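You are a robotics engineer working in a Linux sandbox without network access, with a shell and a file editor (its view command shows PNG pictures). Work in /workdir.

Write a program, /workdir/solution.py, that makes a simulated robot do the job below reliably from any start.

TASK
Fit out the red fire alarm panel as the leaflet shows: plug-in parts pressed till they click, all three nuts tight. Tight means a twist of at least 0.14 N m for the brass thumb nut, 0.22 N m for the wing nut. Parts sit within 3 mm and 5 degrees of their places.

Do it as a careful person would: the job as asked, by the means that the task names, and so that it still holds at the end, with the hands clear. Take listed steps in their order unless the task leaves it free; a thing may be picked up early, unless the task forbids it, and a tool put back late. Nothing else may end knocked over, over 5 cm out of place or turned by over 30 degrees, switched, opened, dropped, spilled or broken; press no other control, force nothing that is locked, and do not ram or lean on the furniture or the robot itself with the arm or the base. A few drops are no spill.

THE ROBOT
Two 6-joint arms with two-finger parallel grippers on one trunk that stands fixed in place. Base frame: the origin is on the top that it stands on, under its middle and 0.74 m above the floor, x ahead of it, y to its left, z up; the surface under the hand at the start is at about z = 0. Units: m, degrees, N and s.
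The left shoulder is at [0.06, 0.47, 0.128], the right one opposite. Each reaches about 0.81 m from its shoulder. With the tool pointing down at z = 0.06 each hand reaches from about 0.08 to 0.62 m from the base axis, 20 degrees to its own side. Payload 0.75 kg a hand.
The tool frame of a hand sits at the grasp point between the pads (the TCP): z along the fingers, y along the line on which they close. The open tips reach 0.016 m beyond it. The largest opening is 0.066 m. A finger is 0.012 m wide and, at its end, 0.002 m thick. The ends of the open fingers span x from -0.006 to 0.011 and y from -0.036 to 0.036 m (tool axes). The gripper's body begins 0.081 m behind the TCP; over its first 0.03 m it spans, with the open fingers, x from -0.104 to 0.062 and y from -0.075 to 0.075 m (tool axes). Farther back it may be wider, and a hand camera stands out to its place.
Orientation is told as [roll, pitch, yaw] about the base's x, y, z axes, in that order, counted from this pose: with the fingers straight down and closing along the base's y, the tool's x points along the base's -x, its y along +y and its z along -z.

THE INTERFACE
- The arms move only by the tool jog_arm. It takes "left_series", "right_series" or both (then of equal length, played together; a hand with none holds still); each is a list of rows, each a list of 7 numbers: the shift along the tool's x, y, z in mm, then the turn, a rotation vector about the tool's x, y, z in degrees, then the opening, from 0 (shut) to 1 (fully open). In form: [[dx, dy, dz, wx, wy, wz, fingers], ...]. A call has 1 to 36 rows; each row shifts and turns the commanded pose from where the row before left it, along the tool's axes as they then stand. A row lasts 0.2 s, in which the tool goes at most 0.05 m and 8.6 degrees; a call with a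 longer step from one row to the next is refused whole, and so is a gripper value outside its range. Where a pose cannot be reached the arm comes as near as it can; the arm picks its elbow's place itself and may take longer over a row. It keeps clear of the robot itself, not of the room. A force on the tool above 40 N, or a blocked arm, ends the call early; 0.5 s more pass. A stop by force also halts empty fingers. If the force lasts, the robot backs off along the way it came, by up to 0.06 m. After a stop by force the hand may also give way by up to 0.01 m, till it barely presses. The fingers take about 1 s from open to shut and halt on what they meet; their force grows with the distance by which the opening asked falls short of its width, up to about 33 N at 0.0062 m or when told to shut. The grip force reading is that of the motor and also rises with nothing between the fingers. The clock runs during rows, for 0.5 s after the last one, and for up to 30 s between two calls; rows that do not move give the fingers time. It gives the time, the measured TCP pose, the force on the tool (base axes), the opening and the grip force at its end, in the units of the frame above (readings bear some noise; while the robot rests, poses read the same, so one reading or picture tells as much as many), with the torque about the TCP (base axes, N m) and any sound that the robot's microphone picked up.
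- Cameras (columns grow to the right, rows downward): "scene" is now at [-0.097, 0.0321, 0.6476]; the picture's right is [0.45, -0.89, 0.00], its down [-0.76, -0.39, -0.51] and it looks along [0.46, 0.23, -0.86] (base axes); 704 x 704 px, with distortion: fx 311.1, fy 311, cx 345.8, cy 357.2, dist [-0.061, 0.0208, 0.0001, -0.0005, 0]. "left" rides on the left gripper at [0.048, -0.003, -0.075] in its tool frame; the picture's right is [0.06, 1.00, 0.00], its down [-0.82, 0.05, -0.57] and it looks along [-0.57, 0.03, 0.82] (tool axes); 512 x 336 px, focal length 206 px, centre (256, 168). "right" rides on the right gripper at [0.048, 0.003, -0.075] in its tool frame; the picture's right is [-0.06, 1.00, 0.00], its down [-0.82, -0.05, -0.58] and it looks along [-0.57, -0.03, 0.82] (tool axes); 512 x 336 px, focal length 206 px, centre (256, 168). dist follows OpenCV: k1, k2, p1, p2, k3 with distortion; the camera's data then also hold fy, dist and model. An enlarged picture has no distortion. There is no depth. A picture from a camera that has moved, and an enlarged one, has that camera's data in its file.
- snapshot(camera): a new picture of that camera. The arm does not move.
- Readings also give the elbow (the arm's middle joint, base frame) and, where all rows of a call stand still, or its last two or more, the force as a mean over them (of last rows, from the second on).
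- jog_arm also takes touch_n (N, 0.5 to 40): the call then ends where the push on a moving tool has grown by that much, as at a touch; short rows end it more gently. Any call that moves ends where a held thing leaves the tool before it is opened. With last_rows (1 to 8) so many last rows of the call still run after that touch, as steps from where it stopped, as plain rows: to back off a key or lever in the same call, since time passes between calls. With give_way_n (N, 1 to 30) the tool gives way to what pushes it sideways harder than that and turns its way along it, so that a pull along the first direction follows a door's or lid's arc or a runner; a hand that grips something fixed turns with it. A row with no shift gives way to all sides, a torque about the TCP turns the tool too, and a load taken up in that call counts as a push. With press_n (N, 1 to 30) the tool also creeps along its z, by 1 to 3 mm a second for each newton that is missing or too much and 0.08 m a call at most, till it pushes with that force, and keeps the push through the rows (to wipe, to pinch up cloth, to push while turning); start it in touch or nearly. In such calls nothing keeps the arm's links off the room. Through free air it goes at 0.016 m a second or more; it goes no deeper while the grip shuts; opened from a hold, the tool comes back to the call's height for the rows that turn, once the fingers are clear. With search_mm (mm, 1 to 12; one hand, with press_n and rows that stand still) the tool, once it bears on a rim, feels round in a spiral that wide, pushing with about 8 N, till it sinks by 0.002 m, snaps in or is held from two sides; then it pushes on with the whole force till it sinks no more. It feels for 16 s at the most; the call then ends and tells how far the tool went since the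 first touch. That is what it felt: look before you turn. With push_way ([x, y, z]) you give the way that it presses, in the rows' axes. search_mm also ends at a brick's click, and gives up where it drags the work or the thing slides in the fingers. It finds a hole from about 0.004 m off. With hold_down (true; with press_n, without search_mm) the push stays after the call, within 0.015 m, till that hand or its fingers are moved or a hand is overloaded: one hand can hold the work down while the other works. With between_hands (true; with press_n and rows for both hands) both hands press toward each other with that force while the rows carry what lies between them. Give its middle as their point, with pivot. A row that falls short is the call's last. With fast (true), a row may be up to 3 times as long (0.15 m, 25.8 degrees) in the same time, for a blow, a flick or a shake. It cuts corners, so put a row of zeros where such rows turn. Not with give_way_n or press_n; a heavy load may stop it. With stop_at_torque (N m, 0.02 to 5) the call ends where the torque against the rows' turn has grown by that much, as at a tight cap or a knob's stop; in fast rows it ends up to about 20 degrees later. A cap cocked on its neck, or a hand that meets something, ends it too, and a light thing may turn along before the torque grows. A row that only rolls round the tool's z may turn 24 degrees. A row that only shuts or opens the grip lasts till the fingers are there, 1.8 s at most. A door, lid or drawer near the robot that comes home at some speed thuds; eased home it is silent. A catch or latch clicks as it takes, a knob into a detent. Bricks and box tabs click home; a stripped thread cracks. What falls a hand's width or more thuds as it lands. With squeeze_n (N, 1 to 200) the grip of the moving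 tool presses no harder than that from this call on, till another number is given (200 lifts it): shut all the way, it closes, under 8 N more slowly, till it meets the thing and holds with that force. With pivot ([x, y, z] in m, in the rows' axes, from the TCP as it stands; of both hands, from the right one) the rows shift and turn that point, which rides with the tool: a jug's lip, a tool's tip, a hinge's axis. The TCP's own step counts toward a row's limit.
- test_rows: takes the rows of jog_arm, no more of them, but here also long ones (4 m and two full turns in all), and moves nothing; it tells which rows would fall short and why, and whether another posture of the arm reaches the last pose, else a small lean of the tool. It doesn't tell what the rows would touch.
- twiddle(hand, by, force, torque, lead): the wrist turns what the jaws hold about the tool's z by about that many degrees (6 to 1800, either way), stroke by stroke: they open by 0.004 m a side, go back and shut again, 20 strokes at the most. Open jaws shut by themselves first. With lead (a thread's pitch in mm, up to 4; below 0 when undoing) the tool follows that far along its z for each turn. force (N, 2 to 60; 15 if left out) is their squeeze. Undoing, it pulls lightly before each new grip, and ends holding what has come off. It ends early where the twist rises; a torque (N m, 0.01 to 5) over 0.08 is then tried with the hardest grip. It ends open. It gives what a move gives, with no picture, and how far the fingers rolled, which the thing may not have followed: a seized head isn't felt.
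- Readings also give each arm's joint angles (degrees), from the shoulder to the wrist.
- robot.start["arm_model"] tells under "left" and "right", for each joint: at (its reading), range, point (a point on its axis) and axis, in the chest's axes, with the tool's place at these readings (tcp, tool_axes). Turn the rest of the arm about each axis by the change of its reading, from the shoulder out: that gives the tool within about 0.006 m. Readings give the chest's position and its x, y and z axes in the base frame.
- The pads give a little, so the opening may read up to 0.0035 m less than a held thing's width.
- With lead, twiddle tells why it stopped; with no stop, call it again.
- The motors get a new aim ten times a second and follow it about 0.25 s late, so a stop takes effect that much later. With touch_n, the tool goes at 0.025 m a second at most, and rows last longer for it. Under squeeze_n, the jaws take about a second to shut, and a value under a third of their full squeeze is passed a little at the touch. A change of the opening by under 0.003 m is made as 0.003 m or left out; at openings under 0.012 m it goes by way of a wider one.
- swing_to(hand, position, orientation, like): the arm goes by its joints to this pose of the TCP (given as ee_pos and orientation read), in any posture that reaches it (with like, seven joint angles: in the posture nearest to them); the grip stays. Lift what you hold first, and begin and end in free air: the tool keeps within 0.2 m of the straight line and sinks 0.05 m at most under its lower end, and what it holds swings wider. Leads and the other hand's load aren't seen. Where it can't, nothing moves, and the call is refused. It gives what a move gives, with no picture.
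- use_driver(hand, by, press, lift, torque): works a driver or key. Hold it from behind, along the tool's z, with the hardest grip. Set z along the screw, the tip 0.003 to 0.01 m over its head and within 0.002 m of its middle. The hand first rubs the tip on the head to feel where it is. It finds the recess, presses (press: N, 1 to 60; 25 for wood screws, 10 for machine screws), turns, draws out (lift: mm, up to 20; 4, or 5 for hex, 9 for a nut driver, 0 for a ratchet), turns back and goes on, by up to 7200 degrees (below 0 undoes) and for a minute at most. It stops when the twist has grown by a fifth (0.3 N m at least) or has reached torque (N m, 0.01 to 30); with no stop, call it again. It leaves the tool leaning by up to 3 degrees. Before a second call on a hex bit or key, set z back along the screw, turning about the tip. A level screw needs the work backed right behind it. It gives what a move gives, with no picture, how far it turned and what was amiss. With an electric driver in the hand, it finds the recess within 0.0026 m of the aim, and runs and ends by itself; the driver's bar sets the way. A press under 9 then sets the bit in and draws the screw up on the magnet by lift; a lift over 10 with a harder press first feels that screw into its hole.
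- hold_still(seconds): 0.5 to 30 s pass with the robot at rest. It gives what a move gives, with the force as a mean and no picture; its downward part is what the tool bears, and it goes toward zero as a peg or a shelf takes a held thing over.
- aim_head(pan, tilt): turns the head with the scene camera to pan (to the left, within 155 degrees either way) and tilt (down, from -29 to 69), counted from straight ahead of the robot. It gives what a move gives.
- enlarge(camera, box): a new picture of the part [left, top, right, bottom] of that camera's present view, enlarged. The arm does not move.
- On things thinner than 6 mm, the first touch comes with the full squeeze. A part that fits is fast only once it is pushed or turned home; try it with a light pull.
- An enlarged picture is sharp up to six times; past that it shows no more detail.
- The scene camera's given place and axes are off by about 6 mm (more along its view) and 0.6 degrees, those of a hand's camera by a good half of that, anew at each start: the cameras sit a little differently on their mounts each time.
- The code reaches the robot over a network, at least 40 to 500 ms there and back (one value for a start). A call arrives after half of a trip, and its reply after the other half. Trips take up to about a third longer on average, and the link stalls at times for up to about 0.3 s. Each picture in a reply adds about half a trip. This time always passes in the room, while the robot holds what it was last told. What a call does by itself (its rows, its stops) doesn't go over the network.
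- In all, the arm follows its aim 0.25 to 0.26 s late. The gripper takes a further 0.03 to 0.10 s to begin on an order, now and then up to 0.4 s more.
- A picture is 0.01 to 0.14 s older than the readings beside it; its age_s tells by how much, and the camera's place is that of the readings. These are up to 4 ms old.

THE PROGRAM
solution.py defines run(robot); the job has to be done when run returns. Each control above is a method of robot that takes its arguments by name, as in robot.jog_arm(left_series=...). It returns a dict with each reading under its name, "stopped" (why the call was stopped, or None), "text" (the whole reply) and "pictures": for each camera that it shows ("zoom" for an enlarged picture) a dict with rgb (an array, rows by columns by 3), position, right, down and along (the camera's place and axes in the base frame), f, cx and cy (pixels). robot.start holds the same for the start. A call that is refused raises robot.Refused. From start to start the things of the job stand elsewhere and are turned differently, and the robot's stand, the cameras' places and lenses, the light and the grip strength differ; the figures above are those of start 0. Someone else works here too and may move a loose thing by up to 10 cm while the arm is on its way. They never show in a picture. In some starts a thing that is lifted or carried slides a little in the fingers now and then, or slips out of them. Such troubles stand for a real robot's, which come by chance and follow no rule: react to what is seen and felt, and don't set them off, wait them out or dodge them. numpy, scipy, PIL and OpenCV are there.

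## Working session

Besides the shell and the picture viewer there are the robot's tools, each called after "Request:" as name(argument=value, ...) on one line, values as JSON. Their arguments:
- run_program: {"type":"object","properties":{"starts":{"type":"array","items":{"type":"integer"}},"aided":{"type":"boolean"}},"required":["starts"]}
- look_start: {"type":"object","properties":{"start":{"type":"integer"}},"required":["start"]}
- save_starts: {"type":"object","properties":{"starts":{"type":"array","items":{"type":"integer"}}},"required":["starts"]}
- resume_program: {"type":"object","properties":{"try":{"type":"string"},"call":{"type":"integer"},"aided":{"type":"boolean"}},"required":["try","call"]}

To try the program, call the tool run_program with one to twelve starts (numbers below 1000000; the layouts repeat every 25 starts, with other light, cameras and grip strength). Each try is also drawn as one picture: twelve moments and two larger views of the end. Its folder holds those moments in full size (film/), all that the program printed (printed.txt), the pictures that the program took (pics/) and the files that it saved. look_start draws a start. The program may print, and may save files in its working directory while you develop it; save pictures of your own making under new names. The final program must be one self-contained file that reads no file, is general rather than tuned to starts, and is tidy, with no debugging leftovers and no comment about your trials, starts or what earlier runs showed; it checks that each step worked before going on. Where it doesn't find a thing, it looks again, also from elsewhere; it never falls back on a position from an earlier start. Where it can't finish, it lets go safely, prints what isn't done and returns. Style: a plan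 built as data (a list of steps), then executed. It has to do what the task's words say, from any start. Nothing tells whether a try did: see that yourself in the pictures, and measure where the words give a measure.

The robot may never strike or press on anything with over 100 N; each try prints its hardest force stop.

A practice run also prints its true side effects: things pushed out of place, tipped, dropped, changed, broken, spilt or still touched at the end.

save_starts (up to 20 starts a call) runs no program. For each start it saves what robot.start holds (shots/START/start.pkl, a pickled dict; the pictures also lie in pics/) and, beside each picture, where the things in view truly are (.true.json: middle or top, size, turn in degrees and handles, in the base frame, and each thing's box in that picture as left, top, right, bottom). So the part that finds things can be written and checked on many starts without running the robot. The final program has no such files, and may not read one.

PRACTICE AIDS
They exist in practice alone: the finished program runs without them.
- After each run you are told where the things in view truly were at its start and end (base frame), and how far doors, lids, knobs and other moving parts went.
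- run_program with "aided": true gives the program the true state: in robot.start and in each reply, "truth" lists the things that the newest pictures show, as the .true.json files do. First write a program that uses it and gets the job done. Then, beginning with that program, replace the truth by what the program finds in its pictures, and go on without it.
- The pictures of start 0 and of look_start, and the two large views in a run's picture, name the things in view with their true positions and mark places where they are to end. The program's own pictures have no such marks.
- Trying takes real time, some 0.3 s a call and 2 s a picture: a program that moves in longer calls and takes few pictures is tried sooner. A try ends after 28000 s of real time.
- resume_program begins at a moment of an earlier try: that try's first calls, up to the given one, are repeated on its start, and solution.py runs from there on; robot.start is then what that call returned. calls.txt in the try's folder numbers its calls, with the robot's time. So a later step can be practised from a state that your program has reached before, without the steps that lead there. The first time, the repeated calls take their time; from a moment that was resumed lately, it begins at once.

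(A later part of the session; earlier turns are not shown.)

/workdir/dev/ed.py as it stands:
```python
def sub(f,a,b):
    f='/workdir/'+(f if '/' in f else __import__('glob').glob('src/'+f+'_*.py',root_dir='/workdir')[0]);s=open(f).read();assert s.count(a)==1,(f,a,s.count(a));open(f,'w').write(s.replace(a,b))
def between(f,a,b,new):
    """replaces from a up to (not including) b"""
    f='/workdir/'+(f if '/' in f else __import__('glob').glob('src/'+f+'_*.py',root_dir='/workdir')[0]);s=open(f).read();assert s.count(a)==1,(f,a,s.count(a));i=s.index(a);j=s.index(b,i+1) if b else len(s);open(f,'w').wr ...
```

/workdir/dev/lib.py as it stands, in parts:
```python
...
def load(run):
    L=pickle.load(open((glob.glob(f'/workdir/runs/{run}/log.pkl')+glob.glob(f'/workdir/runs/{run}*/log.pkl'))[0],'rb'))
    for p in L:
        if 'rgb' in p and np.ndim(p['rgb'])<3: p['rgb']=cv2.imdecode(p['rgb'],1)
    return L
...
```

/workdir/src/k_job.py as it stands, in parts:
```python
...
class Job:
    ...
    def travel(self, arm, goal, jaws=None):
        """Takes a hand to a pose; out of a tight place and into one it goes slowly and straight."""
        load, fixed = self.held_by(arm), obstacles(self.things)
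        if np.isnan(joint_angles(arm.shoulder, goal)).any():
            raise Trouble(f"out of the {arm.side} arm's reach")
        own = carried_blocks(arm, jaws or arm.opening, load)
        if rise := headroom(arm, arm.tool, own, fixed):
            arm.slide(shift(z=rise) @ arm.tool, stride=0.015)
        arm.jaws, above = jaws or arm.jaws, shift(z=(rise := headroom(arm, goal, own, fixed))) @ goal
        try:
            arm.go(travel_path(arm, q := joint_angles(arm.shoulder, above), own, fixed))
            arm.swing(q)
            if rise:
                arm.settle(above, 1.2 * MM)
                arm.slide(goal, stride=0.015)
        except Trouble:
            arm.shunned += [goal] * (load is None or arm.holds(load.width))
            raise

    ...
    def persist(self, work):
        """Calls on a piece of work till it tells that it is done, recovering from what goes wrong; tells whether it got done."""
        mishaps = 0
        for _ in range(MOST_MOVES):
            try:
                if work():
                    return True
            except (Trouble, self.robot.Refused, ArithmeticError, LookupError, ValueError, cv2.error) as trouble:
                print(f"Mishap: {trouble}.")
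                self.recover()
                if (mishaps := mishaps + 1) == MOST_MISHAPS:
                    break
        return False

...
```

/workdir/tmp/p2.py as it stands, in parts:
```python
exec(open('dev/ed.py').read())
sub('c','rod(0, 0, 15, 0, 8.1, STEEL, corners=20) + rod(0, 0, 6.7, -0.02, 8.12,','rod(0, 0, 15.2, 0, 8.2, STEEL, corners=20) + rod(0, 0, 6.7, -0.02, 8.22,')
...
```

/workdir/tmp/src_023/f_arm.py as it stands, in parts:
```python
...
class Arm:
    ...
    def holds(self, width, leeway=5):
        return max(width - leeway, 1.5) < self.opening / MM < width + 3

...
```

```bash
cd /workdir; cat src/j_planning.py
```

```text
# ---------------------------------------------------------------------------
# Planning: which hand takes a thing how, and where it is set down for a new grasp if one will not do.
# ---------------------------------------------------------------------------

ROOM_BLOCKS = blocks(np.eye(4), spans([(-500, 1000, -1500, 1500, -100, 0), (735, 1000, -1500, 1500, 0, 1000),
                                       span(-30, 0, 140, 100, 60, 700)]))
EASY_LOW, EASY_HIGH = np.array([[-170, -100, 29, -125, 15, -168], [170, 68.5, 148, 125, 120, 168]]) * DEG
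EASE = np.array([10, 6, 30, 70, 20, 25]) * DEG
UNEASE = np.array([1, 1, 3, 2, 1, 1])
MOST_TILT = 50 * DEG
HOVER = 0.04
SPARE_OPENING = 7
COST_OF_SETTING_DOWN, COST_OF_STANDING_A_CARD, COST_OF_PUTTING_BACK = 3.0, 5.0, 15.0
WIDE_BERTH, COST_OF_SHORTFALL = 0.03, 0.12 / MM
FOLDS = np.array([(-5, 100, 0, 85), (-33, 105, 0, 108)]) * DEG    # the middle joints of an arm that is drawn in
DETOURS = np.array([(-45, -20, 70, -40, 40, -160), (45, 25, 110, 40, 100, 160)]) * DEG
HAND_CORNERS = np.array([(0, 33, -20, 1000), (0, -33, -20, 1000), (-108, 0, -110, 1000)]) * MM
EYE = (0.048, 0, -0.075)    # about where a hand's camera is in the tool's frame


def obstacles(things):
    """A thing that is out of sight counts where it was last seen."""
    lost = [blocks(t.last_seen, t.kind.hull) for t in things if t.T is None and t.last_seen is not None]
    return np.vstack([ROOM_BLOCKS, ROBOT_BLOCKS, *(thing.blocks for thing in placed(things)), *lost])


def opening_for(width):
    """How far the fingers open, in millimetres, to take or leave something so wide."""
    return min(max(width + SPARE_OPENING, 13), FULL_OPENING / MM)


def tilts(tools):
    return np.arccos(np.clip(-tools[..., 2, 2], -1, 1))


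def ways_to_set_down(thing, askew):
    """Upright, or as it lies; one that cannot be stood up in one move may go on another face.

    A wing nut rights itself from a lean, and lies still only on its wings' ends."""
    kind, now = thing.kind, levelled(thing.T)
    lying = bool(now[2, 2] < 0.5)
    if kind is WING_NUT:
        return [UPRIGHT, turn(x=34 * DEG), ON_WINGS] + [thing.T] * (lying and askew)
    roundabout = lying and (now[2, 2] < -0.5 or all(abs(now[2, axis]) > 0.5 for axis, _, _ in kind.grips if axis < 2) and kind.turns < 3)
    return [UPRIGHT] + [now] * lying + [rest for rest in kind.rests if abs(rest[2, 2]) < 0.5 and roundabout]


def posture_cost(q):
    room = np.nan_to_num(np.minimum(q - EASY_LOW, EASY_HIGH - q), nan=-1)
    return np.where((room > 0).all(-1), np.maximum(1 - room / EASE, 0) ** 2 @ UNEASE, np.inf)


def gap_to_base(arm, tools):
    """About how much nearer to its own base an arm would let its hand come."""
    points = tools[..., :3, :] @ HAND_CORNERS.T - np.r_[arm.shoulder[:2, 3], 0.02][:, None]
    return np.linalg.norm(points, axis=-2).min(-1) - 0.146


def pose_cost(arm, tools):
    """How ill these poses suit an arm; those near which it has come to grief count as worse."""
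    gap = gap_to_base(arm, tools)
    cost = posture_cost(joint_angles(arm.shoulder, tools)) + np.where(gap > -0.012, 3 * np.maximum(1 - gap / 0.022, 0) ** 2, np.inf)
    return cost + sum(2.0 * (np.abs(tools - tool)[..., :3, :] * (1, 1, 1, 10) < 0.35).all((-1, -2)) for tool in arm.shunned)


def reach_cost(arm, tools):
    return pose_cost(arm, tools) + pose_cost(arm, raised(tools, HOVER)) + (tilts(tools) / MOST_TILT) ** 2


def crowding_cost(tools, widths, fixed, least=0.5 * MM, rises=(0, 0.015, HOVER)):
    """How near the hand comes to other things on its way down to these poses; what lies beneath it counts less."""
    beneath = (fixed[:, 3:5].min(1) > 0.045) & (fixed[:, 2] + fixed[:, 5] < 0.02)
    gap, lowest = np.zeros((2, len(tools)))
    for width in np.unique(widths):
        boxes, these = hand_boxes(width, opening_for(width)), widths == width
        gap[these] = np.min([clearance(blocks(raised(tools[these], z), boxes), fixed[~beneath]) for z in rises], 0)
        lowest[these] = clearance(blocks(tools[these], boxes), fixed[beneath])
    free, gap = (gap > least) & (lowest > least - 0.5 * MM), np.minimum(gap, lowest + 3 * MM)
    return np.where(free, 2.5 * np.maximum(1 - gap / (5 * MM), 0) ** 2 + 0.5 * (1 - gap / FAR_ENOUGH), np.inf)


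@functools.lru_cache(maxsize=None)
def grasps_of(kind):
    """The tool's poses in a thing's own frame, the widths gripped there, and the cost of each grasp.

    A card is best held so that the hand's camera sees its face."""
    rows, depths = [], {WING_NUT: (7, 4), CARD: (2.5, 1, -0.5, -2)}.get(kind, (2.5, 1, -0.5))
    for axis, width, spots in kind.grips:
        flips = (1, -1) if kind.turns == 1 or axis == 2 else (1,)
        for spot, angle, flip, depth in itertools.product(spots, range(0, 360, 15), flips, depths):
            y = flip * np.eye(3)[axis]
            z = rotation(y * angle * DEG) @ np.eye(3)[axis - 1]
            tool = pose(np.multiply(spot, MM), np.c_[np.cross(y, z), y, z])
            tool = tool @ shift(-PAD_MIDDLE, 0, depth * MM - TIP)
            edge_on = max(1 - abs(unit(apply(tool, EYE) - kind.middle)[0]) / 0.38, 0) if kind is CARD else 0
            rows.append((tool, width, 0.15 * (4 - depth) + 1.5 * norm(spot[:2]) * MM / kind.size.max() + 5 * edge_on))
    tools, widths, costs = map(np.array, zip(*rows))
    own = blocks(np.eye(4), kind.hull)
    free = np.array([clearance(blocks(tool[None], hand_boxes(w + 1, opening_for(w))), own)[0] > 0 for tool, w in zip(tools, widths)])
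    return tools[free], widths[free], costs[free]


def clear_spots(things, kind):
    """Spots where a thing can be set down, within reach of both hands and of each."""
    grid = np.array(list(itertools.product(np.arange(0.08, 0.5, 0.02), np.arange(-0.4, 0.41, 0.02), [0])))
    whole_case = [blocks(t.T, spans([span(0, 0, 300, 220, 0, 30)])) for t in placed(things) if t.kind is CASE]
    radius, fixed = norm(kind.size[:2]) / 2 + 4 * MM, np.vstack([obstacles(things), *whole_case])
    grid[:, 2] = [ground_at(things, point) for point in grid]
    probes = np.array([pose(point) for point in grid])
    rim = np.array(circle(0, 0, 2 * radius, 0, 8))
    level = [point[2] < 8 * MM and all(abs(ground_at(things, point + p) - point[2]) < MM for p in rim) for point in grid]
    cost = np.where(level, 0.0, np.inf)
    for weight, spare, low in ((np.inf, 0, 2), (2, 15, 8), (1, 35, 15), (0.5, 80, 45)):
        side = 2 * (radius / MM + spare)
        cost += np.where(clearance(blocks(probes, spans([span(0, 0, side, side, low, 150)])), fixed) > 0, 0, weight)
    spots = []
    for wish in ((0.17, 0), (0.2, 0), (0.22, 0.15), (0.22, -0.15)):
        best = np.argmin(cost + np.linalg.norm((grid[:, :2] - wish) * (5, 20), axis=1))
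        spots += [grid[best]] * bool(np.isfinite(cost[best]))
        cost[np.linalg.norm(grid - grid[best], axis=1) < 0.05] = np.inf
    return spots


class Route:
    """The cheapest chain of grasps that takes a thing from where it is to its seat or, with no seat, out of the way.

    With askew, it may begin with a grasp that is not square to the thing's faces and serves only to fetch it."""

    def __init__(self, arms, things, thing, seat=None, tilt_cost=0, askew=False):
        self.arms, self.thing, self.kind = arms, thing, thing.kind
        self.others = [t for t in things if t is not thing]
        self.fixed = obstacles(self.others)
        self.tools, self.widths, self.own_cost = grasps_of(self.kind)
        self.skewed = np.zeros(len(self.tools), bool)
        lying = shift(z=max(0, ground_at(self.others, thing.middle) - apply(thing.T, self.kind.corners)[:, 2].min())) @ thing.T
        if self.kind is WING_NUT and lying[2, 2] < 0.5:
            self.add_grounded_grasps(lying)
        if thing.holder:
            self.add_grasps(inverse(thing.grasp)[None], [thing.width], [0], thing.askew)
        elif askew:
            self.add_skewed_grasps(lying)
        self.held = np.arange(len(self.tools)) < bool(thing.holder)
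        self.least_gaps = np.where(self.held, -1.5 * MM, 0.5 * MM)
        self.seat, self.stations, self.station_costs = seat, [], np.zeros((0, len(arms), len(self.tools)))
        self.seat_costs = np.full((len(arms), len(self.tools)), np.inf)
        if thing.holder:
            self.first_costs = self.seat_costs.copy()
            self.first_costs[arms.index(thing.holder), 0] = 0
        else:
            self.first_costs, variants = self.site_costs(lying, as_found=True)
        if seat is not None:
            self.seat_costs = self.site_costs(seat)[0] + np.where(self.skewed, np.inf, tilt_cost * (tilts(self.tools) / (45 * DEG)) ** 2)
        self.solve()
        if self.cost > COST_OF_SETTING_DOWN + 1 + self.first_costs.min():
            self.add_stations()
        self.works = bool(np.isfinite(self.cost))
        self.arm, self.width, self.askew = arms[self.first[0]], self.widths[self.first[1]], self.skewed[self.first[1]]
        if not thing.holder:
            self.grasp = inverse(self.kind.likenesses[variants[self.first]] @ self.tools[self.first[1]])

    def add_grasps(self, tools, widths, costs, skewed):
        self.tools, self.widths, self.own_cost = np.vstack([tools, self.tools]), np.r_[widths, self.widths], np.r_[costs, self.own_cost]
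        self.skewed = np.r_[np.full(len(tools), skewed), self.skewed]

    def add_skewed_grasps(self, T):
        """Adds grasps from every side that a hand can reach, with the fingertips clear of the ground."""
        angles = list(itertools.product(range(0, 360, 10), range(-48, 49, 8), (-24, -12, 0, 12, 24)))
        axes, corners = Rotation.from_euler("ZYX", angles, degrees=True).as_matrix() @ TOOL_DOWN, apply(T, self.kind.corners)
        for axis, _, spots in self.kind.grips:
            skews = np.arccos(np.minimum(np.abs(axes[:, :, 1] @ T[:3, axis]), 1)) * (self.kind.turns < 3 or axis == 2)
            for spot in apply(T, np.multiply(spots, MM)):
                tools = np.array([pose(spot, R) for R in axes]) @ shift(-PAD_MIDDLE, 0, 2.5 * MM - TIP)
                widths = 2 * np.ceil(np.abs(axes[:, :, 1] @ (corners - spot).T).max(1) / MM)
                slope, heel = np.abs(axes[:, 2, 1]) * (widths / 2 + 5.5) * MM, np.abs(axes[:, 2, 0]) * 5.5 * MM
                tips = np.maximum(spot[2] - 2 * MM, corners[:, 2].min() + slope + heel + 1.5 * MM)
                tools[:, 2, 3] += tips - (spot[2] - 2 * MM)
                keep = (skews < 40 * DEG) & (widths < 58) & (tilts(tools) < MOST_TILT) & (tips + slope - heel < corners[:, 2].max() - 3 * MM)
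                keep[keep] = np.isfinite(np.min([reach_cost(arm, tools[keep]) for arm in self.arms], 0))
                self.add_grasps(inverse(T) @ tools[keep], widths[keep], 2 + (skews[keep] / (15 * DEG)) ** 2, True)

    def add_grounded_grasps(self, T):
        """Adds grasps that take a lying wing nut however it has rolled, with a fingertip down on the ground."""
        across, ground, middle = unit(T[:3, 0] * (1, 1, 0.7)), apply(T, self.kind.corners)[:, 2].min(), apply(T, (0, 0, 0.011))
        for y, pitch in itertools.product((across, -across), np.arange(-48, 49, 8) * DEG):
            down = unit(y * y[2] - UP)
            z = rotation(y * pitch) @ down
            tool = pose(axes=np.c_[np.cross(y, z), y, z])
            toe = apply(tool, (PAD_MIDDLE + np.clip(-20 * tool[2, 0], -5.7, 6) * MM, 0, TIP))
            tool[:3, 3] = middle + down * (ground + (1.1 + 24.5 * abs(y[2])) * MM - middle[2]) / down[2] - toe
            self.add_grasps((inverse(T) @ tool)[None], [35.5], [0.8 + abs(y[2]) * (4 + 30 * pitch ** 2)], False)

    def turning_cost(self, T):
        """A thing that is held askew cannot be turned over."""
        return np.where(self.skewed & (T[2, :3] @ self.thing.T[2, :3] < 0.8), np.inf, 0)

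    def site_costs(self, T, as_found=False):
        """The cost of each grasp for each arm at a pose of the thing, and which of its likenesses that is for."""
        tools = (T @ self.kind.likenesses)[:, None] @ self.tools
        costs = np.full((len(self.arms), *tools.shape[:2]), np.inf)
        upright = tilts(tools) < (MOST_TILT if T[2, 3] < 0.07 else 80 * DEG) + 8 * DEG * self.held
        for cost, arm in zip(costs, self.arms):
            cost[upright] = reach_cost(arm, tools[upright])
            if as_found:
                cost[upright] += 0.15 * np.nan_to_num(np.abs(joint_angles(arm.shoulder, tools[upright]) - arm.joints)).max(1)
        usable = np.isfinite(costs).any(0)
        grasp = np.nonzero(usable)[1]
        costs[:, usable] += crowding_cost(tools[usable], self.widths[grasp], self.fixed, self.least_gaps[grasp])
        return costs.min(1) + self.own_cost + self.turning_cost(T), costs.argmin(1)

    def add_stations(self):
        """Adds places to set the thing down; those that the route uses are then weighed with the things round them."""
        kind, tables, weighed, spots = self.kind, [], set(), clear_spots(self.others, self.kind)
        for rest in ways_to_set_down(self.thing, bool(self.skewed.any())):
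            lying = kind.resting(rest, 0, 0, 0)
            tools = (lying @ kind.likenesses)[:, None] @ self.tools
            variant, grasp = np.nonzero(tilts(tools) < MOST_TILT + 8 * DEG * self.held)
            low = crowding_cost(tools[variant, grasp], self.widths[grasp], ROOM_BLOCKS[:1], self.least_gaps[grasp], (0,))
            low += COST_OF_STANDING_A_CARD / 2 * (kind is CARD and lying[2, 2] > 0.5)
            variant, grasp, low = (a[np.isfinite(low)] for a in (variant, grasp, low))
            for spot, yaw in itertools.product(spots, range(0, 360 // (kind.turns if rest is UPRIGHT else 1), 30)):
                place = pose(spot) @ turn(z=yaw * DEG)
                table = np.full(self.seat_costs.shape, np.inf)
                for row, arm in zip(table, self.arms):
                    np.minimum.at(row, grasp, reach_cost(arm, place @ tools[variant, grasp]) + low)
                self.stations.append(place @ lying)
                tables.append(table + self.own_cost + self.turning_cost(lying))
        if self.thing.holder and self.seat is None:
            weighed.add(len(tables))
            self.stations.append(self.as_taken())
            tables.append(self.first_costs + COST_OF_PUTTING_BACK)
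        self.station_costs = np.array(tables).reshape(-1, *self.seat_costs.shape)
        for _ in range(40):
            unweighed = set(self.solve()) - weighed
            if not unweighed:
                break
            for i in unweighed:
                self.station_costs[i] = np.maximum(self.station_costs[i], self.site_costs(self.stations[i])[0])
            weighed |= unweighed

    def as_taken(self):
        """The held thing's pose with the hand back where it took it up."""
        T = self.thing.T @ inverse(self.thing.gripped) @ self.thing.grasp
        before, now = (apply(at, self.kind.corners)[:, 2].min() for at in (self.thing.T, T))
        return shift(z=max(before - now, 0)) @ T

    def solve(self):
        """Works back from the seat; gives the numbers of the stations on the best route."""
        holding, levels = self.seat_costs, []
        for _ in range(0 if not self.stations else 1 if self.seat is None else 2):
            onward = (self.station_costs + (0 if self.seat is None else holding)).reshape(len(self.stations), -1)
            via = self.station_costs + (onward.min(1) + COST_OF_SETTING_DOWN)[:, None, None]
            levels.append((np.where(via.min(0) < self.seat_costs, via.argmin(0), -1), onward.argmin(1)))
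            holding = np.minimum(self.seat_costs, via.min(0))
        total = self.first_costs + holding
        self.cost, self.first = total.min(), np.unravel_index(total.argmin(), total.shape)
        state, used = self.first, []
        for choice, onward in reversed(levels):
            if choice[state] < 0:
                break
            used.append(choice[state])
            state = np.unravel_index(onward[used[-1]], total.shape)
        self.station = self.stations[used[0]] if used else None
        return used

    def next_pose(self):
        """Where the held thing goes next, turned as suits the hand best."""
        T = self.seat if self.station is None else self.station
        return T @ self.kind.likenesses[self.site_costs(T)[1][self.first]]


class Wrench:
    """The arm that turns a nut on its stud from above, and the first and last angles of its wrist."""

    def __init__(self, arms, others, nut):
        self.nut, (self.width, height, inset) = nut, (15, 3.2, 1.5) if nut.kind is WING_NUT else (20, 7.2, 0.7)
        self.grasp, self.sweep = pose((0, 0, height * MM + TIP), TOOL_DOWN) @ shift(-inset * MM), round(nut.kind.size[0] / MM)
        choices, angles = [], np.linspace(EASY_LOW[5], EASY_HIGH[5], 23) * 0.98
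        for arm in arms:
            q = joint_angles(arm.shoulder, nut.T @ self.grasp)
            ease = reach_cost(arm, nut.T @ self.grasp @ turn(z=-q[5])) if np.isfinite(q).all() else np.inf
            if np.isfinite(ease):
                tools = np.array([nut.T @ self.grasp @ turn(z=a - q[5]) for a in angles])
                free = np.isfinite(crowding_cost(tools, np.full(len(tools), self.sweep), obstacles(others), MM, (0,)))
                runs = [[a for a, _ in run] for clear, run in itertools.groupby(zip(angles, free), lambda p: p[1]) if clear]
                choices += [(ease - 0.2 * len(run), arm, run[0], run[-1]) for run in runs if run[-1] - run[0] > 2.2 * math.pi / nut.kind.turns]
        if not choices:
            raise Trouble(f"the {nut.kind.name} cannot be turned")
        _, self.arm, self.first, self.last = min(choices, key=lambda c: c[0])

    def start(self):
        """The tool's pose at which the next stroke begins."""
        wrist = joint_angles(self.arm.shoulder, self.nut.T @ self.grasp)[5]
        begin = self.first + (wrist - self.first) % (2 * math.pi / self.nut.kind.turns)
        return self.nut.T @ turn(z=wrist - begin) @ self.grasp


def fingertip_on(arms, others, thing):
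    """The arm with which shut fingers can bear on the middle of a seated thing's top, and its tool in the thing's frame."""
    top = thing.T @ shift(z=thing.kind.size[2])
    tools = np.array([top @ turn(z=yaw * DEG) @ turn(y=pitch * DEG) @ pose(axes=TOOL_DOWN) @ shift(-PAD_MIDDLE, 0, -TIP)
                      for yaw in range(0, 360, 15) for pitch in (0, -10, 10, -20, 20, -30, 30)])
    costs = np.array([reach_cost(arm, tools) for arm in arms]) + 10 * tilts(tools) ** 2
    costs += crowding_cost(tools, np.zeros(len(tools), int), obstacles(others))
    if not np.isfinite(costs.min()):
        raise Trouble(f"the {thing.kind.name} cannot be pressed")
    arm, tool = np.unravel_index(costs.argmin(), costs.shape)
    return arms[arm], inverse(thing.T) @ tools[tool]


def overlook(arm, point, things):
    """A pose of the tool from which its camera sees the bench round a point from above, or None."""
    tools = np.array([pose(point) @ turn(z=yaw * DEG) @ turn(y=pitch * DEG) @ pose(axes=TOOL_DOWN) @ shift(z=-0.19)
                      for yaw in range(0, 360, 15) for pitch in (-30, -15, 0, 15, 30)])
    cost = pose_cost(arm, tools) + 2 * tilts(tools) + np.abs(tools[:, 0, 1])
    cost[clearance(blocks(tools, hand_boxes(0, 66) + np.r_[0, 0, 0, [0.015] * 3]), obstacles(things)) < 6 * MM] = np.inf
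    return tools[cost.argmin()] if np.isfinite(cost.min()) else None


def outlooks(arm, case):
    """Many different joints at which a hand, high over the bench, has the case in view; from afar if it must be."""
    for slant, farthest in ((45, 400), (65, 480), (75, 600), (80, 750)):
        tools, low, high = [], (-180, -35, -40, -50, -30, 220), (180, slant, 40, 50, 30, farthest)
        for yaw, pitch, roll, x, y, away in np.random.default_rng(0).uniform(low, high, (4000, 6)):
            R = turn(z=yaw * DEG) @ turn(y=pitch * DEG) @ turn(x=roll * DEG) @ pose(axes=TOOL_DOWN)
            tools.append(pose(apply(case, np.array([x, y, 20]) * MM)) @ R @ pose(-arm.mount[:3, 3] - away * MM * np.array([-0.28, 0, 0.96])))
        tools = np.array(tools)
        tools = tools[pose_cost(arm, tools) < 1]
        hands = blocks(tools, hand_boxes(0, 66))
        low, high = (hands[..., :3] - extents(hands)).min(1), (hands[..., :3] + extents(hands)).max(1)
        tools = tools[(low[:, 2] > 0.125) & (low[:, 0] > 0.08) & (high[:, 0] < 0.5)]
        if len(tools) > 30:
            break
    return list(joint_angles(arm.shoulder, tools[:150]))


def viewpoint(arm, thing, others, near):
    """A pose of the tool, not far from some joints, from which its camera sees a thing's telling faces aslant."""
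    tools = []
    for yaw, pitch, slant, away in itertools.product(range(0, 360, 15), (-45, -25, 0, 25), (18, 38), (0.15, 0.2)):
        R = turn(z=yaw * DEG) @ turn(y=pitch * DEG) @ pose(axes=TOOL_DOWN)
        sight = np.array([-math.sin(slant * DEG), 0, math.cos(slant * DEG)])
        tools.append(pose(thing.middle) @ R @ pose(-arm.mount[:3, 3] - (away + thing.kind.size.max() / 3) * sight))
    tools = np.array(tools)
    eyes, q = (tools @ arm.mount)[:, :3, 3], joint_angles(arm.shoulder, tools)
    sights = unit(thing.middle - eyes)
    faces = thing.T[:3, :1] if thing.kind is CARD else thing.T[:3, thing.kind.turns:3] if thing.kind.marked and thing.kind.turns < 3 else UP[:, None]
    telling = np.abs(sights @ faces).min(1)
    cost = pose_cost(arm, tools) + 0.3 * np.nan_to_num(np.abs(q - near)).max(1) + 8 * np.linalg.norm(eyes - thing.middle, axis=1)
    cost += 8 * np.maximum(0.55 - telling, 0) + 3 * np.abs(sights[:, 2] + 0.8)
    roomy = hand_boxes(0, 66) + np.r_[0, 0, 0, [0.01] * 3]
    order = np.argsort(cost)[:min(60, np.isfinite(cost).sum())]
    order = order[clearance(blocks(tools[order], roomy), obstacles([thing, *others])) > 6 * MM][:15]
    if not len(order):
        raise Trouble(f"the {thing.kind.name} cannot be looked at")
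    spots = apply(thing.T, thing.kind.middle + 0.35 * thing.kind.size * list(itertools.product((-1, 0, 1), repeat=3)))
    for i in order:
        view = View(arm.lens, tools[i] @ arm.mount)
        cost[i] += 6 * np.mean(view.cast(view.pixels(spots), bodies_near(others, thing.middle))[0] < view.depth(spots))
    return tools[order[cost[order].argmin()]]


def carried_blocks(arm, jaws, load):
    """The room that a hand needs, with what it holds, while its fingers go to an opening."""
    own = blocks(np.eye(4), hand_boxes(*sorted(round(width / MM) for width in (jaws, arm.opening))))
    return own if load is None else np.vstack([own, blocks(load.grasp, load.kind.hull)])


def moved(own, T):
    return np.c_[apply(T, own[:, :3]), own[:, 3:6], (T[:3, :3] @ own[:, 6:].reshape(-1, 3, 3)).reshape(-1, 9)]


def headroom(arm, T, own, fixed):
    """The least rise over a pose at which the hand has room all round."""
    rises = np.arange(0, 0.125, 0.008)
    tools = np.array([shift(z=z) @ T for z in rises])
    within_reach = np.logical_and.accumulate(np.isfinite(posture_cost(joint_angles(arm.shoulder, tools))) | (rises == 0))
    gap = clearance(np.array([moved(own, tool) for tool in tools[within_reach]]), fixed)
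    return rises[np.argmax(np.minimum(gap, 11 * MM) - 0.04 * rises[within_reach])]


def travel_path(arm, goal, own, fixed):
    """Joints that take the hand clear of everything to the goal; the farther from both ends, the wider the berth it keeps."""
    def room(joints):
        tools = np.array([tool_pose(arm.shoulder, q) for q in joints])
        return tools[:, :3, 3], np.minimum(clearance(np.array([moved(own, T) for T in tools]), fixed, WIDE_BERTH), gap_to_base(arm, tools) - 0.01)

    def ways_out(q):
        T = tool_pose(arm.shoulder, q)
        lowest, inward = corners_of(moved(own, T))[..., 2].min(), (arm.shoulder[:3, 3] - T[:3, 3]) * (1, 1, 0)
        easier = unit(inward) * np.sign(norm(inward) - 0.3)
        poses = [pose(back * easier + max(height - lowest, 0.01) * UP) @ T for height in (0.07, 0.12, 0.17) for back in (0, 0.03, 0.08)]
        above = [p for p in joint_angles(arm.shoulder, np.array(poses)) if np.isfinite(posture_cost(p))]
        above.append(q + np.array([0, -1, 0, 0, 1, 0]) * max(0.12 - lowest, 0.02) / 0.5)
        onward = [(p, np.r_[p[0], fold, p[5]]) for p in above for fold in FOLDS]
        onward += [(p, p * (0.75, 1, 1, 1, 1, 1)) for p in [q, *above[::3]] if abs(q[0]) > 50 * DEG]
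        return [[q], *([q, p] for p in above), *([q, p, r] if p is not q else [q, r] for p, r in onward)]

    @functools.lru_cache(maxsize=None)
    def shortfall(a, b):
        places, gaps_along = room(np.linspace(a, b, 2 + int(np.abs(np.subtract(b, a) * (20, 20, 15, 8, 8, 5)).max())))
        wanted = np.minimum((end_gaps + 0.2 * np.linalg.norm(places[:, None] - ends, axis=2)).min(1), WIDE_BERTH)
        return np.inf if (gaps_along < np.minimum(wanted, 9 * MM) - 5 * MM).any() else max((wanted - gaps_along).max() - MM, 0)

    def length(stops):
        return sum(0.15 + np.abs((b - a) * (1.5, 3, 2, 1, 1, 1)).max() for a, b in itertools.pairwise(stops))

    def ways():
        outs, backs = ways_out(arm.joints), ways_out(goal)
        yield from sorted(((out, back) for out in outs for back in backs), key=lambda way: length(way[0] + way[1][::-1]))
        for via in np.random.default_rng().uniform(*DETOURS, (150, 6)):
            via[0] += (arm.joints[0] + goal[0]) / 2
            yield from ((out + [via], back) for out in outs[:4] for back in backs[:4] if best is None)

    (ends, end_gaps), best, least = room([arm.joints, goal]), None, np.inf
    for out, back in ways():
        stops = out + back[::-1]
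        legs = [*itertools.pairwise(out), *itertools.pairwise(back), (out[-1], back[-1])]
        costs = (length(stops) + COST_OF_SHORTFALL * shortfall(tuple(a), tuple(b)) for a, b in legs)
        if length(stops) < least and len(costs := list(itertools.takewhile(lambda cost: cost < least, costs))) == len(legs):
            best, least = stops, max(costs)
    if best is None:
        raise Trouble(f"no clear way for the {arm.side} arm")
    return [q for a, b in itertools.pairwise(best) for q in [*arm.sweep(b, a), b]]
```

```bash
cd /workdir; python3 - <<'E'
exec(open('dev/ed.py').read())
sub('k','''            arm.shunned += [goal] * (load is None or arm.holds(load.width))
''','''            if load is None or arm.holds(load.width):
                arm.shunned.append(goal)
''')
sub('k','''            except (Trouble, self.robot.Refused, ArithmeticError, LookupError, ValueError, cv2.error) as trouble:''','''            except Exception as trouble:''')
E
for k in 37 45; do echo "=== $k"; awk '/^STEP 19/{p=1} p' runs/023_start$k/trace.txt | grep -v "swing\| n=" | cut -c1-200 | head -90; done
```

```text
=== 37
STEP 19 wing nut 0.01879s
 route wing nut l seat  cost inf w=35.5 cpu 163
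 * examine
  sight #282 [0.66, 0.67, 0.67, 0.5] [-3.6 -1.2  2.6 -0.2  2.1  1. ] at [ 583.4 -121.2   10. ] low 2.4
 route wing nut r station askew cost 18.8 w=36.0 cpu 164
 * pick
  sight #283 [0.65, 0.65, 0.65, 0.42] [-0.9 -0.2  1.1  0.2  0.9  0.6] at [ 582.5 -121.4   11.1] low 3.5
  sight #284 [0.6, 0.35] [-0.2 -0.1  0.3  0.3  0.4  0.3] at [ 582.3 -121.5   11.4] low 3.8
   grip 0 -> 10.6 26.8 moved [ 0.2 -0.1  0.2 -0.  -0.1 -0. ] 
 route wing nut r station askew cost 7.3 w=13.0 cpu 166
 * set_down
  let go [ 0.   0.  -1.3  0.1  0.1 -0.4]
   grip 20 -> 20.4 0.1 moved [ 0.8  0.9  0.9  0.1  0.  -0. ] 
 route wing nut l seat  cost 3.9 w=35.5 cpu 166
 * examine
  sight #288 [0.16, 0.31, 0.44, 0.72, 0.72, 0.29, 0.33, 0.28, 0.31] [ -2.2  12.   -1.2 -18.2   2.2  11.1] at [158.   12.    6.4] low -1.2
 route wing nut r station  cost 9.5 w=35.5 cpu 168
 * pick
  sight #289 [0.61, 0.6, 0.6] [ 0.3 -1.   0.7 -1.7 -1.5 -0.7] at [158.2  11.    7.1] low -0.6
  sight #290 [0.56, 0.56, 0.57, 0.56] [-0.1  0.1  0.7  0.6 -0.2  0.2] at [158.1  11.2   7.8] low 0.0
   grip 0 -> 34.7 26.4 moved [-0.   0.3 -0.6  0.2 -0.1 -0. ] 
  held #291 [0.56] [ 0.4 -0.2 -0.4 -2.3  0.7 -0.9] o=34.7
 route wing nut r station  cost 4.6 w=35.5 cpu 169
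 * set_down
  held #292 [0.66] [-0.1 -0.1  0.4  0.3 -0.4 -0.2] o=34.7
  let go [  0.    0.    4.8 -16.6 -29.8  -0.2]
   grip 42 -> 42.7 0.0 moved [-0.   0.2  0.3  0.1 -0.   0. ] 
 route wing nut l seat  cost 0.4 w=35.5 cpu 170
 * examine
  sight #294 [0.76, 0.76, 0.76, 0.75] [ 0.1  0.8  0.1 -0.  -0.   1.9] at [284.5  -0.8  15.5] low 6.3
 route wing nut l seat  cost 0.3 w=35.5 cpu 170
 * pick
  sight #295 [0.7, 0.7, 0.7, 0.7] [-0.1 -0.1 -0.  -0.  -0.   0.3] at [284.4  -1.   15.5] low 6.3
  sight #296 [0.6, 0.6, 0.6, 0.55] [-0.1  0.1 -0.2  0.   0.   0. ] at [284.3  -0.8  15.4] low 6.1
   grip 0 -> 34.7 27.0 moved [ 0.3 -0.9 -0.  -0.2 -0.2  0.1] 
  held #297 [0.63] [-0.6 -0.3 -0.4  1.7 -0.7 -0.1] o=34.7
 route wing nut l seat  cost 2.3 w=35.5 cpu 171
 * insert
  held #298 [0.63] [ 0.2  0.  -0.2 -0.5  0.7 -0.1] o=34.7
  panel #298 [(0.6, 295), (0.57, 272)] [-0.6 -0.3  0.5  0.1  0.1  0.1]
  held #299 [0.61] [-0.   0.   0.2  0.   0.5 -0.1] o=34.7
  panel #299 [(0.56, 516), (0.55, 490)] [ 0.3 -0.1  0.5 -0.1  0.2  0. ]
   felt [ 7.7 -5.9 -2.  -1.   0.1  4.4] (None, array([ 0.6, -0.7, 15. ]), [('clock', 2044.6), ('the left tool went since the first touch', [0.0074, -0.0057, -0.002])]) False
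  held #300 [0.18, 0.27, 0.26, 0.26, 0.27, 0.26] [0. 0. 0. 0. 0. 0.] o=34.7
TROUBLE the wing nut did not enter its seat #300 [0.26, 0.26, 0.27, 0.26]
 * recover
   grip 0 -> 34.7 27.0 moved [ 0.2 -0.1  0.2 -0.   0.  -0. ] 
 route wing nut l seat  cost 2.2 w=35.5 cpu 172
 * insert
  held #301 [0.18, 0.18, 0.2, 0.19, 0.2, 0.21] [0. 0. 0. 0. 0. 0.] o=34.7
  panel #301 [(0.61, 306), (0.59, 277)] [-0.1  0.1 -0.6  0.  -0.2 -0. ]
  held #302 [0.19, 0.21, 0.22, 0.22, 0.22, 0.23] [0. 0. 0. 0. 0. 0.] o=34.7
  panel #302 [(0.58, 528), (0.57, 499)] [ 0.   0.   0.1 -0.   0.   0. ]
  held #303 [0.22, 0.23, 0.15, 0.2, 0.19, 0.13] [0. 0. 0. 0. 0. 0.] o=34.7
  entered h 7.5 tilt 2
  let go [ 2.1 -1.3 -0.  -0.5 -0.8 -0.2]
   grip 42 -> 42.7 0.1 moved [ 0.2 -0.2  0.3  0.   0.   0.1] 
 * tighten
  panel #304 [(0.69, 143), (0.0, 0)] [ 0.3 -0.4 -0.1 -0.  -0.  -0. ]
TROUBLE the wing nut is not in its seat #304 [0.11, 0.13, 0.1, 0.12]
 * recover
 route wing nut l seat  cost 0.6 w=35.5 cpu 175
 * examine
  sight #306 [0.08, 0.16, 0.16, 0.53, 0.41, 0.0, 0.0, 0.0, 0.0, 0.55, 0.44, 0.28, 0.0, 0.0, 0.0, 0.51] [ -3.  -10.1 -75.9 101.7 -39.4 100.6] at [286.2 318.7  14.2] low 6.6
TROUBLE no way to handle the wing nut #306 [0.0, 0.0, 0.0, 0.51]
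 * recover
 * survey
 survey #316 missing []
 route wing nut l station  cost 13.6 w=35.5 cpu 190
 * examine
TROUBLE the wing nut is not where it was #318 [0.1, 0.12, 0.1, 0.08]
 * recover
 * survey
 survey #328 missing ['wing nut']
 * seek
 * survey
 survey #341 missing []
 route wing nut l seat  cost inf w=35.5 cpu 222
 * examine
TROUBLE the wing nut is not where it was #343 [0.15, 0.19, 0.15, 0.19]
 * recover
 * survey
 survey #353 missing ['wing nut']
 * seek
 * survey
 survey #366 missing ['wing nut']
 route wing nut l seat  cost inf w=35.5 cpu 336
 * examine
TROUBLE the wing nut is not where it was #392 [0.35, 0.25, 0.34, 0.37]
 * recover
=== 45
STEP 19 wing nut 0.02573s
 route wing nut r station  cost 6.0 w=35.5 cpu 217
 * examine
  sight #285 [0.4, 0.56, 0.56] [-0.2  3.   2.2 -9.7 -8.9  0.7] at [ 476.2 -146.8    9.7] low 2.1
 route wing nut r station  cost 10.1 w=35.5 cpu 219
 * pick
  sight #286 [0.66, 0.66, 0.66] [-2.4 -2.9  3.7 -1.8 -0.9  0.5] at [ 473.8 -149.7   13.4] low 5.8
  sight #287 [0.48, 0.48, 0.48, 0.46] [-0.5 -0.2  1.1 -1.3 -0.5 -1.1] at [ 473.3 -149.9   14.5] low 6.9
 route wing nut r station  cost 10.9 w=35.5 cpu 221
 * pick
  sight #288 [0.66, 0.66, 0.66] [ 0.2  0.3 -0.5  1.   0.4  0.7] at [ 473.5 -149.7   14. ] low 6.4
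  sight #289 [0.55, 0.55, 0.55, 0.54] [-0.2 -0.   0.5 -0.6 -0.  -0.5] at [ 473.4 -149.7   14.5] low 6.9
   grip 0 -> 34.7 27.1 moved [-0.8  0.7  0.2  0.2  0.3 -0.2] 
  held #290 [0.61] [-0.8 -0.1  0.5 -2.4  0.5  1.5] o=34.7
 route wing nut r station  cost 4.1 w=35.5 cpu 223
 * set_down
  held #291 [0.67] [ 0.1  0.  -0.  -0.2  0.6  0. ] o=34.7
  let go [  0.    0.    3.9 -29.2 -17.   -0. ]
   grip 42 -> 42.7 0.0 moved [ 0.3  0.2  0.1  0.1 -0.2 -0. ] 
 route wing nut l seat  cost -0.0 w=35.5 cpu 223
 * examine
  sight #293 [0.67, 0.67, 0.67, 0.67] [ 1.4 -1.3 -0.   0.  -0.  -0.3] at [164.   -4.1   9.2] low -0.0
 route wing nut l seat  cost -0.2 w=35.5 cpu 224
 * pick
  sight #294 [0.7, 0.7, 0.7, 0.69] [-0.5  0.4 -0.1 -0.1  0.   0.1] at [163.6  -3.6   9.2] low -0.1
  sight #295 [0.65, 0.64] [ 0.  -0.1  0.1 -0.   0.   0.1] at [163.6  -3.7   9.3] low 0.1
   grip 0 -> 34.7 26.4 moved [-0.4  0.  -1.5  0.  -0.  -0.1] 
  held #296 [0.5, 0.4, 0.4, 0.4, 0.4, 0.4] [ 0.1  0.1 -0.2 -0.4 -0.  -0.1] o=34.7
 route wing nut l seat  cost 1.3 w=35.5 cpu 225
 * insert
  held #297 [0.61] [ 0.   0.  -0.1  0.1 -0.7  0.2] o=34.7
  panel #297 [(0.37, 345), (0.37, 345), (0.37, 343), (0.48, 279)] [ 2.7 -0.5  0.9  0.   0.   0. ]
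  held #298 [0.6] [-0.   0.   0.1  0.   0.2  0.1] o=34.7
  panel #298 [(0.5, 571), (0.47, 498)] [ 0.8  0.4  3.7  0.4  0.3 -0. ]
   !! stopped in row 2 (left hand): it sank and bears again, or is held from two sides; the commanded pose is now the measured one [] [282.4 113.8  86.7] [-58.3  15.9  96.6   0.6  66.7 119.3]
   felt [ 2.9 -1.3 -7.3 -0.2 -0.5  0.1] ('stopped in row 2 (left hand): it sank and bears again, or is held from two sides; the commanded pose is now the measured one', array([ 3.3,  1.6, 10.9]), [('c
  held #299 [0.22, 0.13, 0.07, 0.14, 0.22, 0.16] [0. 0. 0. 0. 0. 0.] o=34.7
TROUBLE the wing nut did not enter its seat #299 [0.07, 0.14, 0.22, 0.16]
 * recover
   grip 0 -> 34.7 26.8 moved [ 0.1 -0.3  0.4 -0.1  0.  -0. ] 
 route wing nut l seat  cost 1.3 w=35.5 cpu 226
 * insert
  held #300 [0.16, 0.06, 0.07, 0.07, 0.06, 0.09] [0. 0. 0. 0. 0. 0.] o=34.7
  panel #300 [(0.53, 343), (0.47, 274)] [ 0.1 -0.1  1.1 -0.  -0.  -0. ]
  held #301 [0.16, 0.13, 0.12, 0.02, 0.02, 0.04] [0. 0. 0. 0. 0. 0.] o=34.7
  panel #301 [(0.52, 580), (0.48, 499)] [-0.   0.   0.4  0.  -0.1 -0. ]
   !! stopped in row 2 (left hand): it sank and bears again, or is held from two sides; the commanded pose is now the measured one [] [277.6 120.4  86.9] [-58.6  15.2  97.6   1.2  67.6 118.9]
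   felt [ 2.8 -0.  -8.3 -0.  -0.5  0.5] ('stopped in row 2 (left hand): it sank and bears again, or is held from two sides; the commanded pose is now the measured one', array([ 4. ,  2.1, 11.7]), [('c
  held #302 [0.15, 0.12, 0.17, 0.11, 0.04, -0.03] [0. 0. 0. 0. 0. 0.] o=34.6
TROUBLE the wing nut did not enter its seat #302 [0.17, 0.11, 0.04, -0.03]
 * recover
   grip 0 -> 34.6 26.9 moved [ 0.  -0.2  0.2 -0.1  0.1  0.1] 
 route wing nut l seat  cost 1.3 w=35.5 cpu 228
 * insert
  held #303 [0.16, 0.02, 0.02, 0.01, 0.05, 0.05] [0. 0. 0. 0. 0. 0.] o=34.6
  panel #303 [(0.53, 343), (0.46, 276)] [-0.1 -0.6  0.  -0.  -0.1 -0. ]
  held #304 [0.14, 0.02, 0.02, 0.11, 0.03, 0.1] [0. 0. 0. 0. 0. 0.] o=34.6
  panel #304 [(0.5, 581), (0.47, 509)] [-0.1  0.5  0.2  0.1 -0.2  0. ]
  held #305 [0.16, 0.13, 0.07, 0.07, 0.09, 0.11] [0. 0. 0. 0. 0. 0.] o=34.6
  entered h -0.9 tilt 1
  let go [-0.3  1.3  0.   0.7  0.5  0.1]
   grip 42 -> 42.6 0.1 moved [ 0.1 -0.1  0.1 -0.1 -0.1  0. ] 
 * tighten
  panel #306 [(0.67, 140), (0.54, 14)] [-2.9 -3.8 -0.7 -0.1 -0.2 -0.1]
TROUBLE the wing nut is not in its seat #306 [0.14, 0.21, 0.21, 0.16]
 * recover
 route wing nut l seat  cost 0.6 w=35.5 cpu 230
 * examine
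  sight #308 [0.18, 0.2, 0.2, 0.47, 0.0, 0.5, 0.0, 0.0, 0.24, 0.56, 0.5, 0.0, 0.54, 0.0, 0.5] [ -5.4   8.  -66.1  64.7 145.9 -50.3] at [273.2 121.4  18.1] low 9.4
TROUBLE no way to handle the wing nut #308 [0.0, 0.54, 0.0, 0.5]
 * recover
 * survey
 survey #318 missing ['wing nut']
 * seek
 * survey
 survey #331 missing ['wing nut']
 route wing nut l seat  cost inf w=35.5 cpu 284
 * examine
  sight #333 [0.23, 0.24, 0.27, 0.38, 0.35, 0.0, 0.0, 0.26, 0.28, 0.44, 0.0, 0.0, 0.43, 0.52, 0.0] [  2.4  -1.8   0.9 -14.3 -13.6 117.2] at [549.6 207.6   4.9] low -4.1
TROUBLE no way to handle the wing nut #333 [0.0, 0.43, 0.52, 0.0]
 * recover
 * survey
 survey #343 missing ['wing nut']
 * seek
 * survey
 survey #356 missing ['wing nut']
 route wing nut l seat  cost inf w=35.5 cpu 336
 * examine
  sight #358 [0.23, 0.27, 0.24, 0.26, 0.25, 0.37, 0.28, 0.22, 0.25, 0.35, 0.65, 0.46, 0.43, 0.46, 0.45] [  0.5  12.    0.2 -32.3 -23.9 125.3] at [546.9 131.9   5.3] low -3.0
TROUBLE no way to handle the wing nut #358 [0.46, 0.43, 0.46, 0.45]
```

```bash
cd /workdir; cat dev/show.py; python3 dev/show.py 023_start37 298 299 300n 301n 302n 303n 304n 306; cp tmp/a.jpg tmp/b.jpg;  python3 dev/show.py 023_start45 297 298 299n 300n 301n 305n 306n 308
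```

```text
"""show.py RUN idx [idx..] [RUN idx..]; idx suffix: b=before state, n=no overlay; -> tmp/a.jpg"""
exec(open('/workdir/dev/lib.py').read())
KINDS={k.name:k for k in list(globals().values()) if isinstance(k,Kind)}
def bodies(p,key):
    out=[]
    for n,T,h,g,f in p.get(key,p['before']):
        if h==p['side'] and h: out.append((KINDS[n].shape,p['tool']@g))
        elif T is not None and not h and n not in('leaflet',): out.append((KINDS[n].shape,T))
    return out
def picture(p,mode=''):
    v=view_of(p);B=[] if 'n' in mode else [b for b in bodies(p,'before' if 'b' in mode else 'after') if v.inside(v.pixels(apply(b[1],b[0].points))).any()]
    im=draw(v,B,1);return cv2.resize(im,(512,336)) if im.shape[0]!=336 and 's' not in mode else im
if __name__=='__main__':
    ims=[]
    for a in sys.argv[1:]:
        if 'start' in a: L=load(a);continue
        i=int(a.rstrip('bns'));im=picture(L[i],a);cv2.putText(im,a+' '+L[i].get('tag',''),(4,14),0,.5,(255,255,0));ims.append(im)
    n=2 if len(ims)<5 else 3;ims+=[0*ims[0]]*(-len(ims)%n)
    cv2.imwrite('/workdir/tmp/a.jpg',np.vstack([np.hstack(ims[i:i+n]) for i in range(0,len(ims),n)])[...,::-1],[1,90])
```

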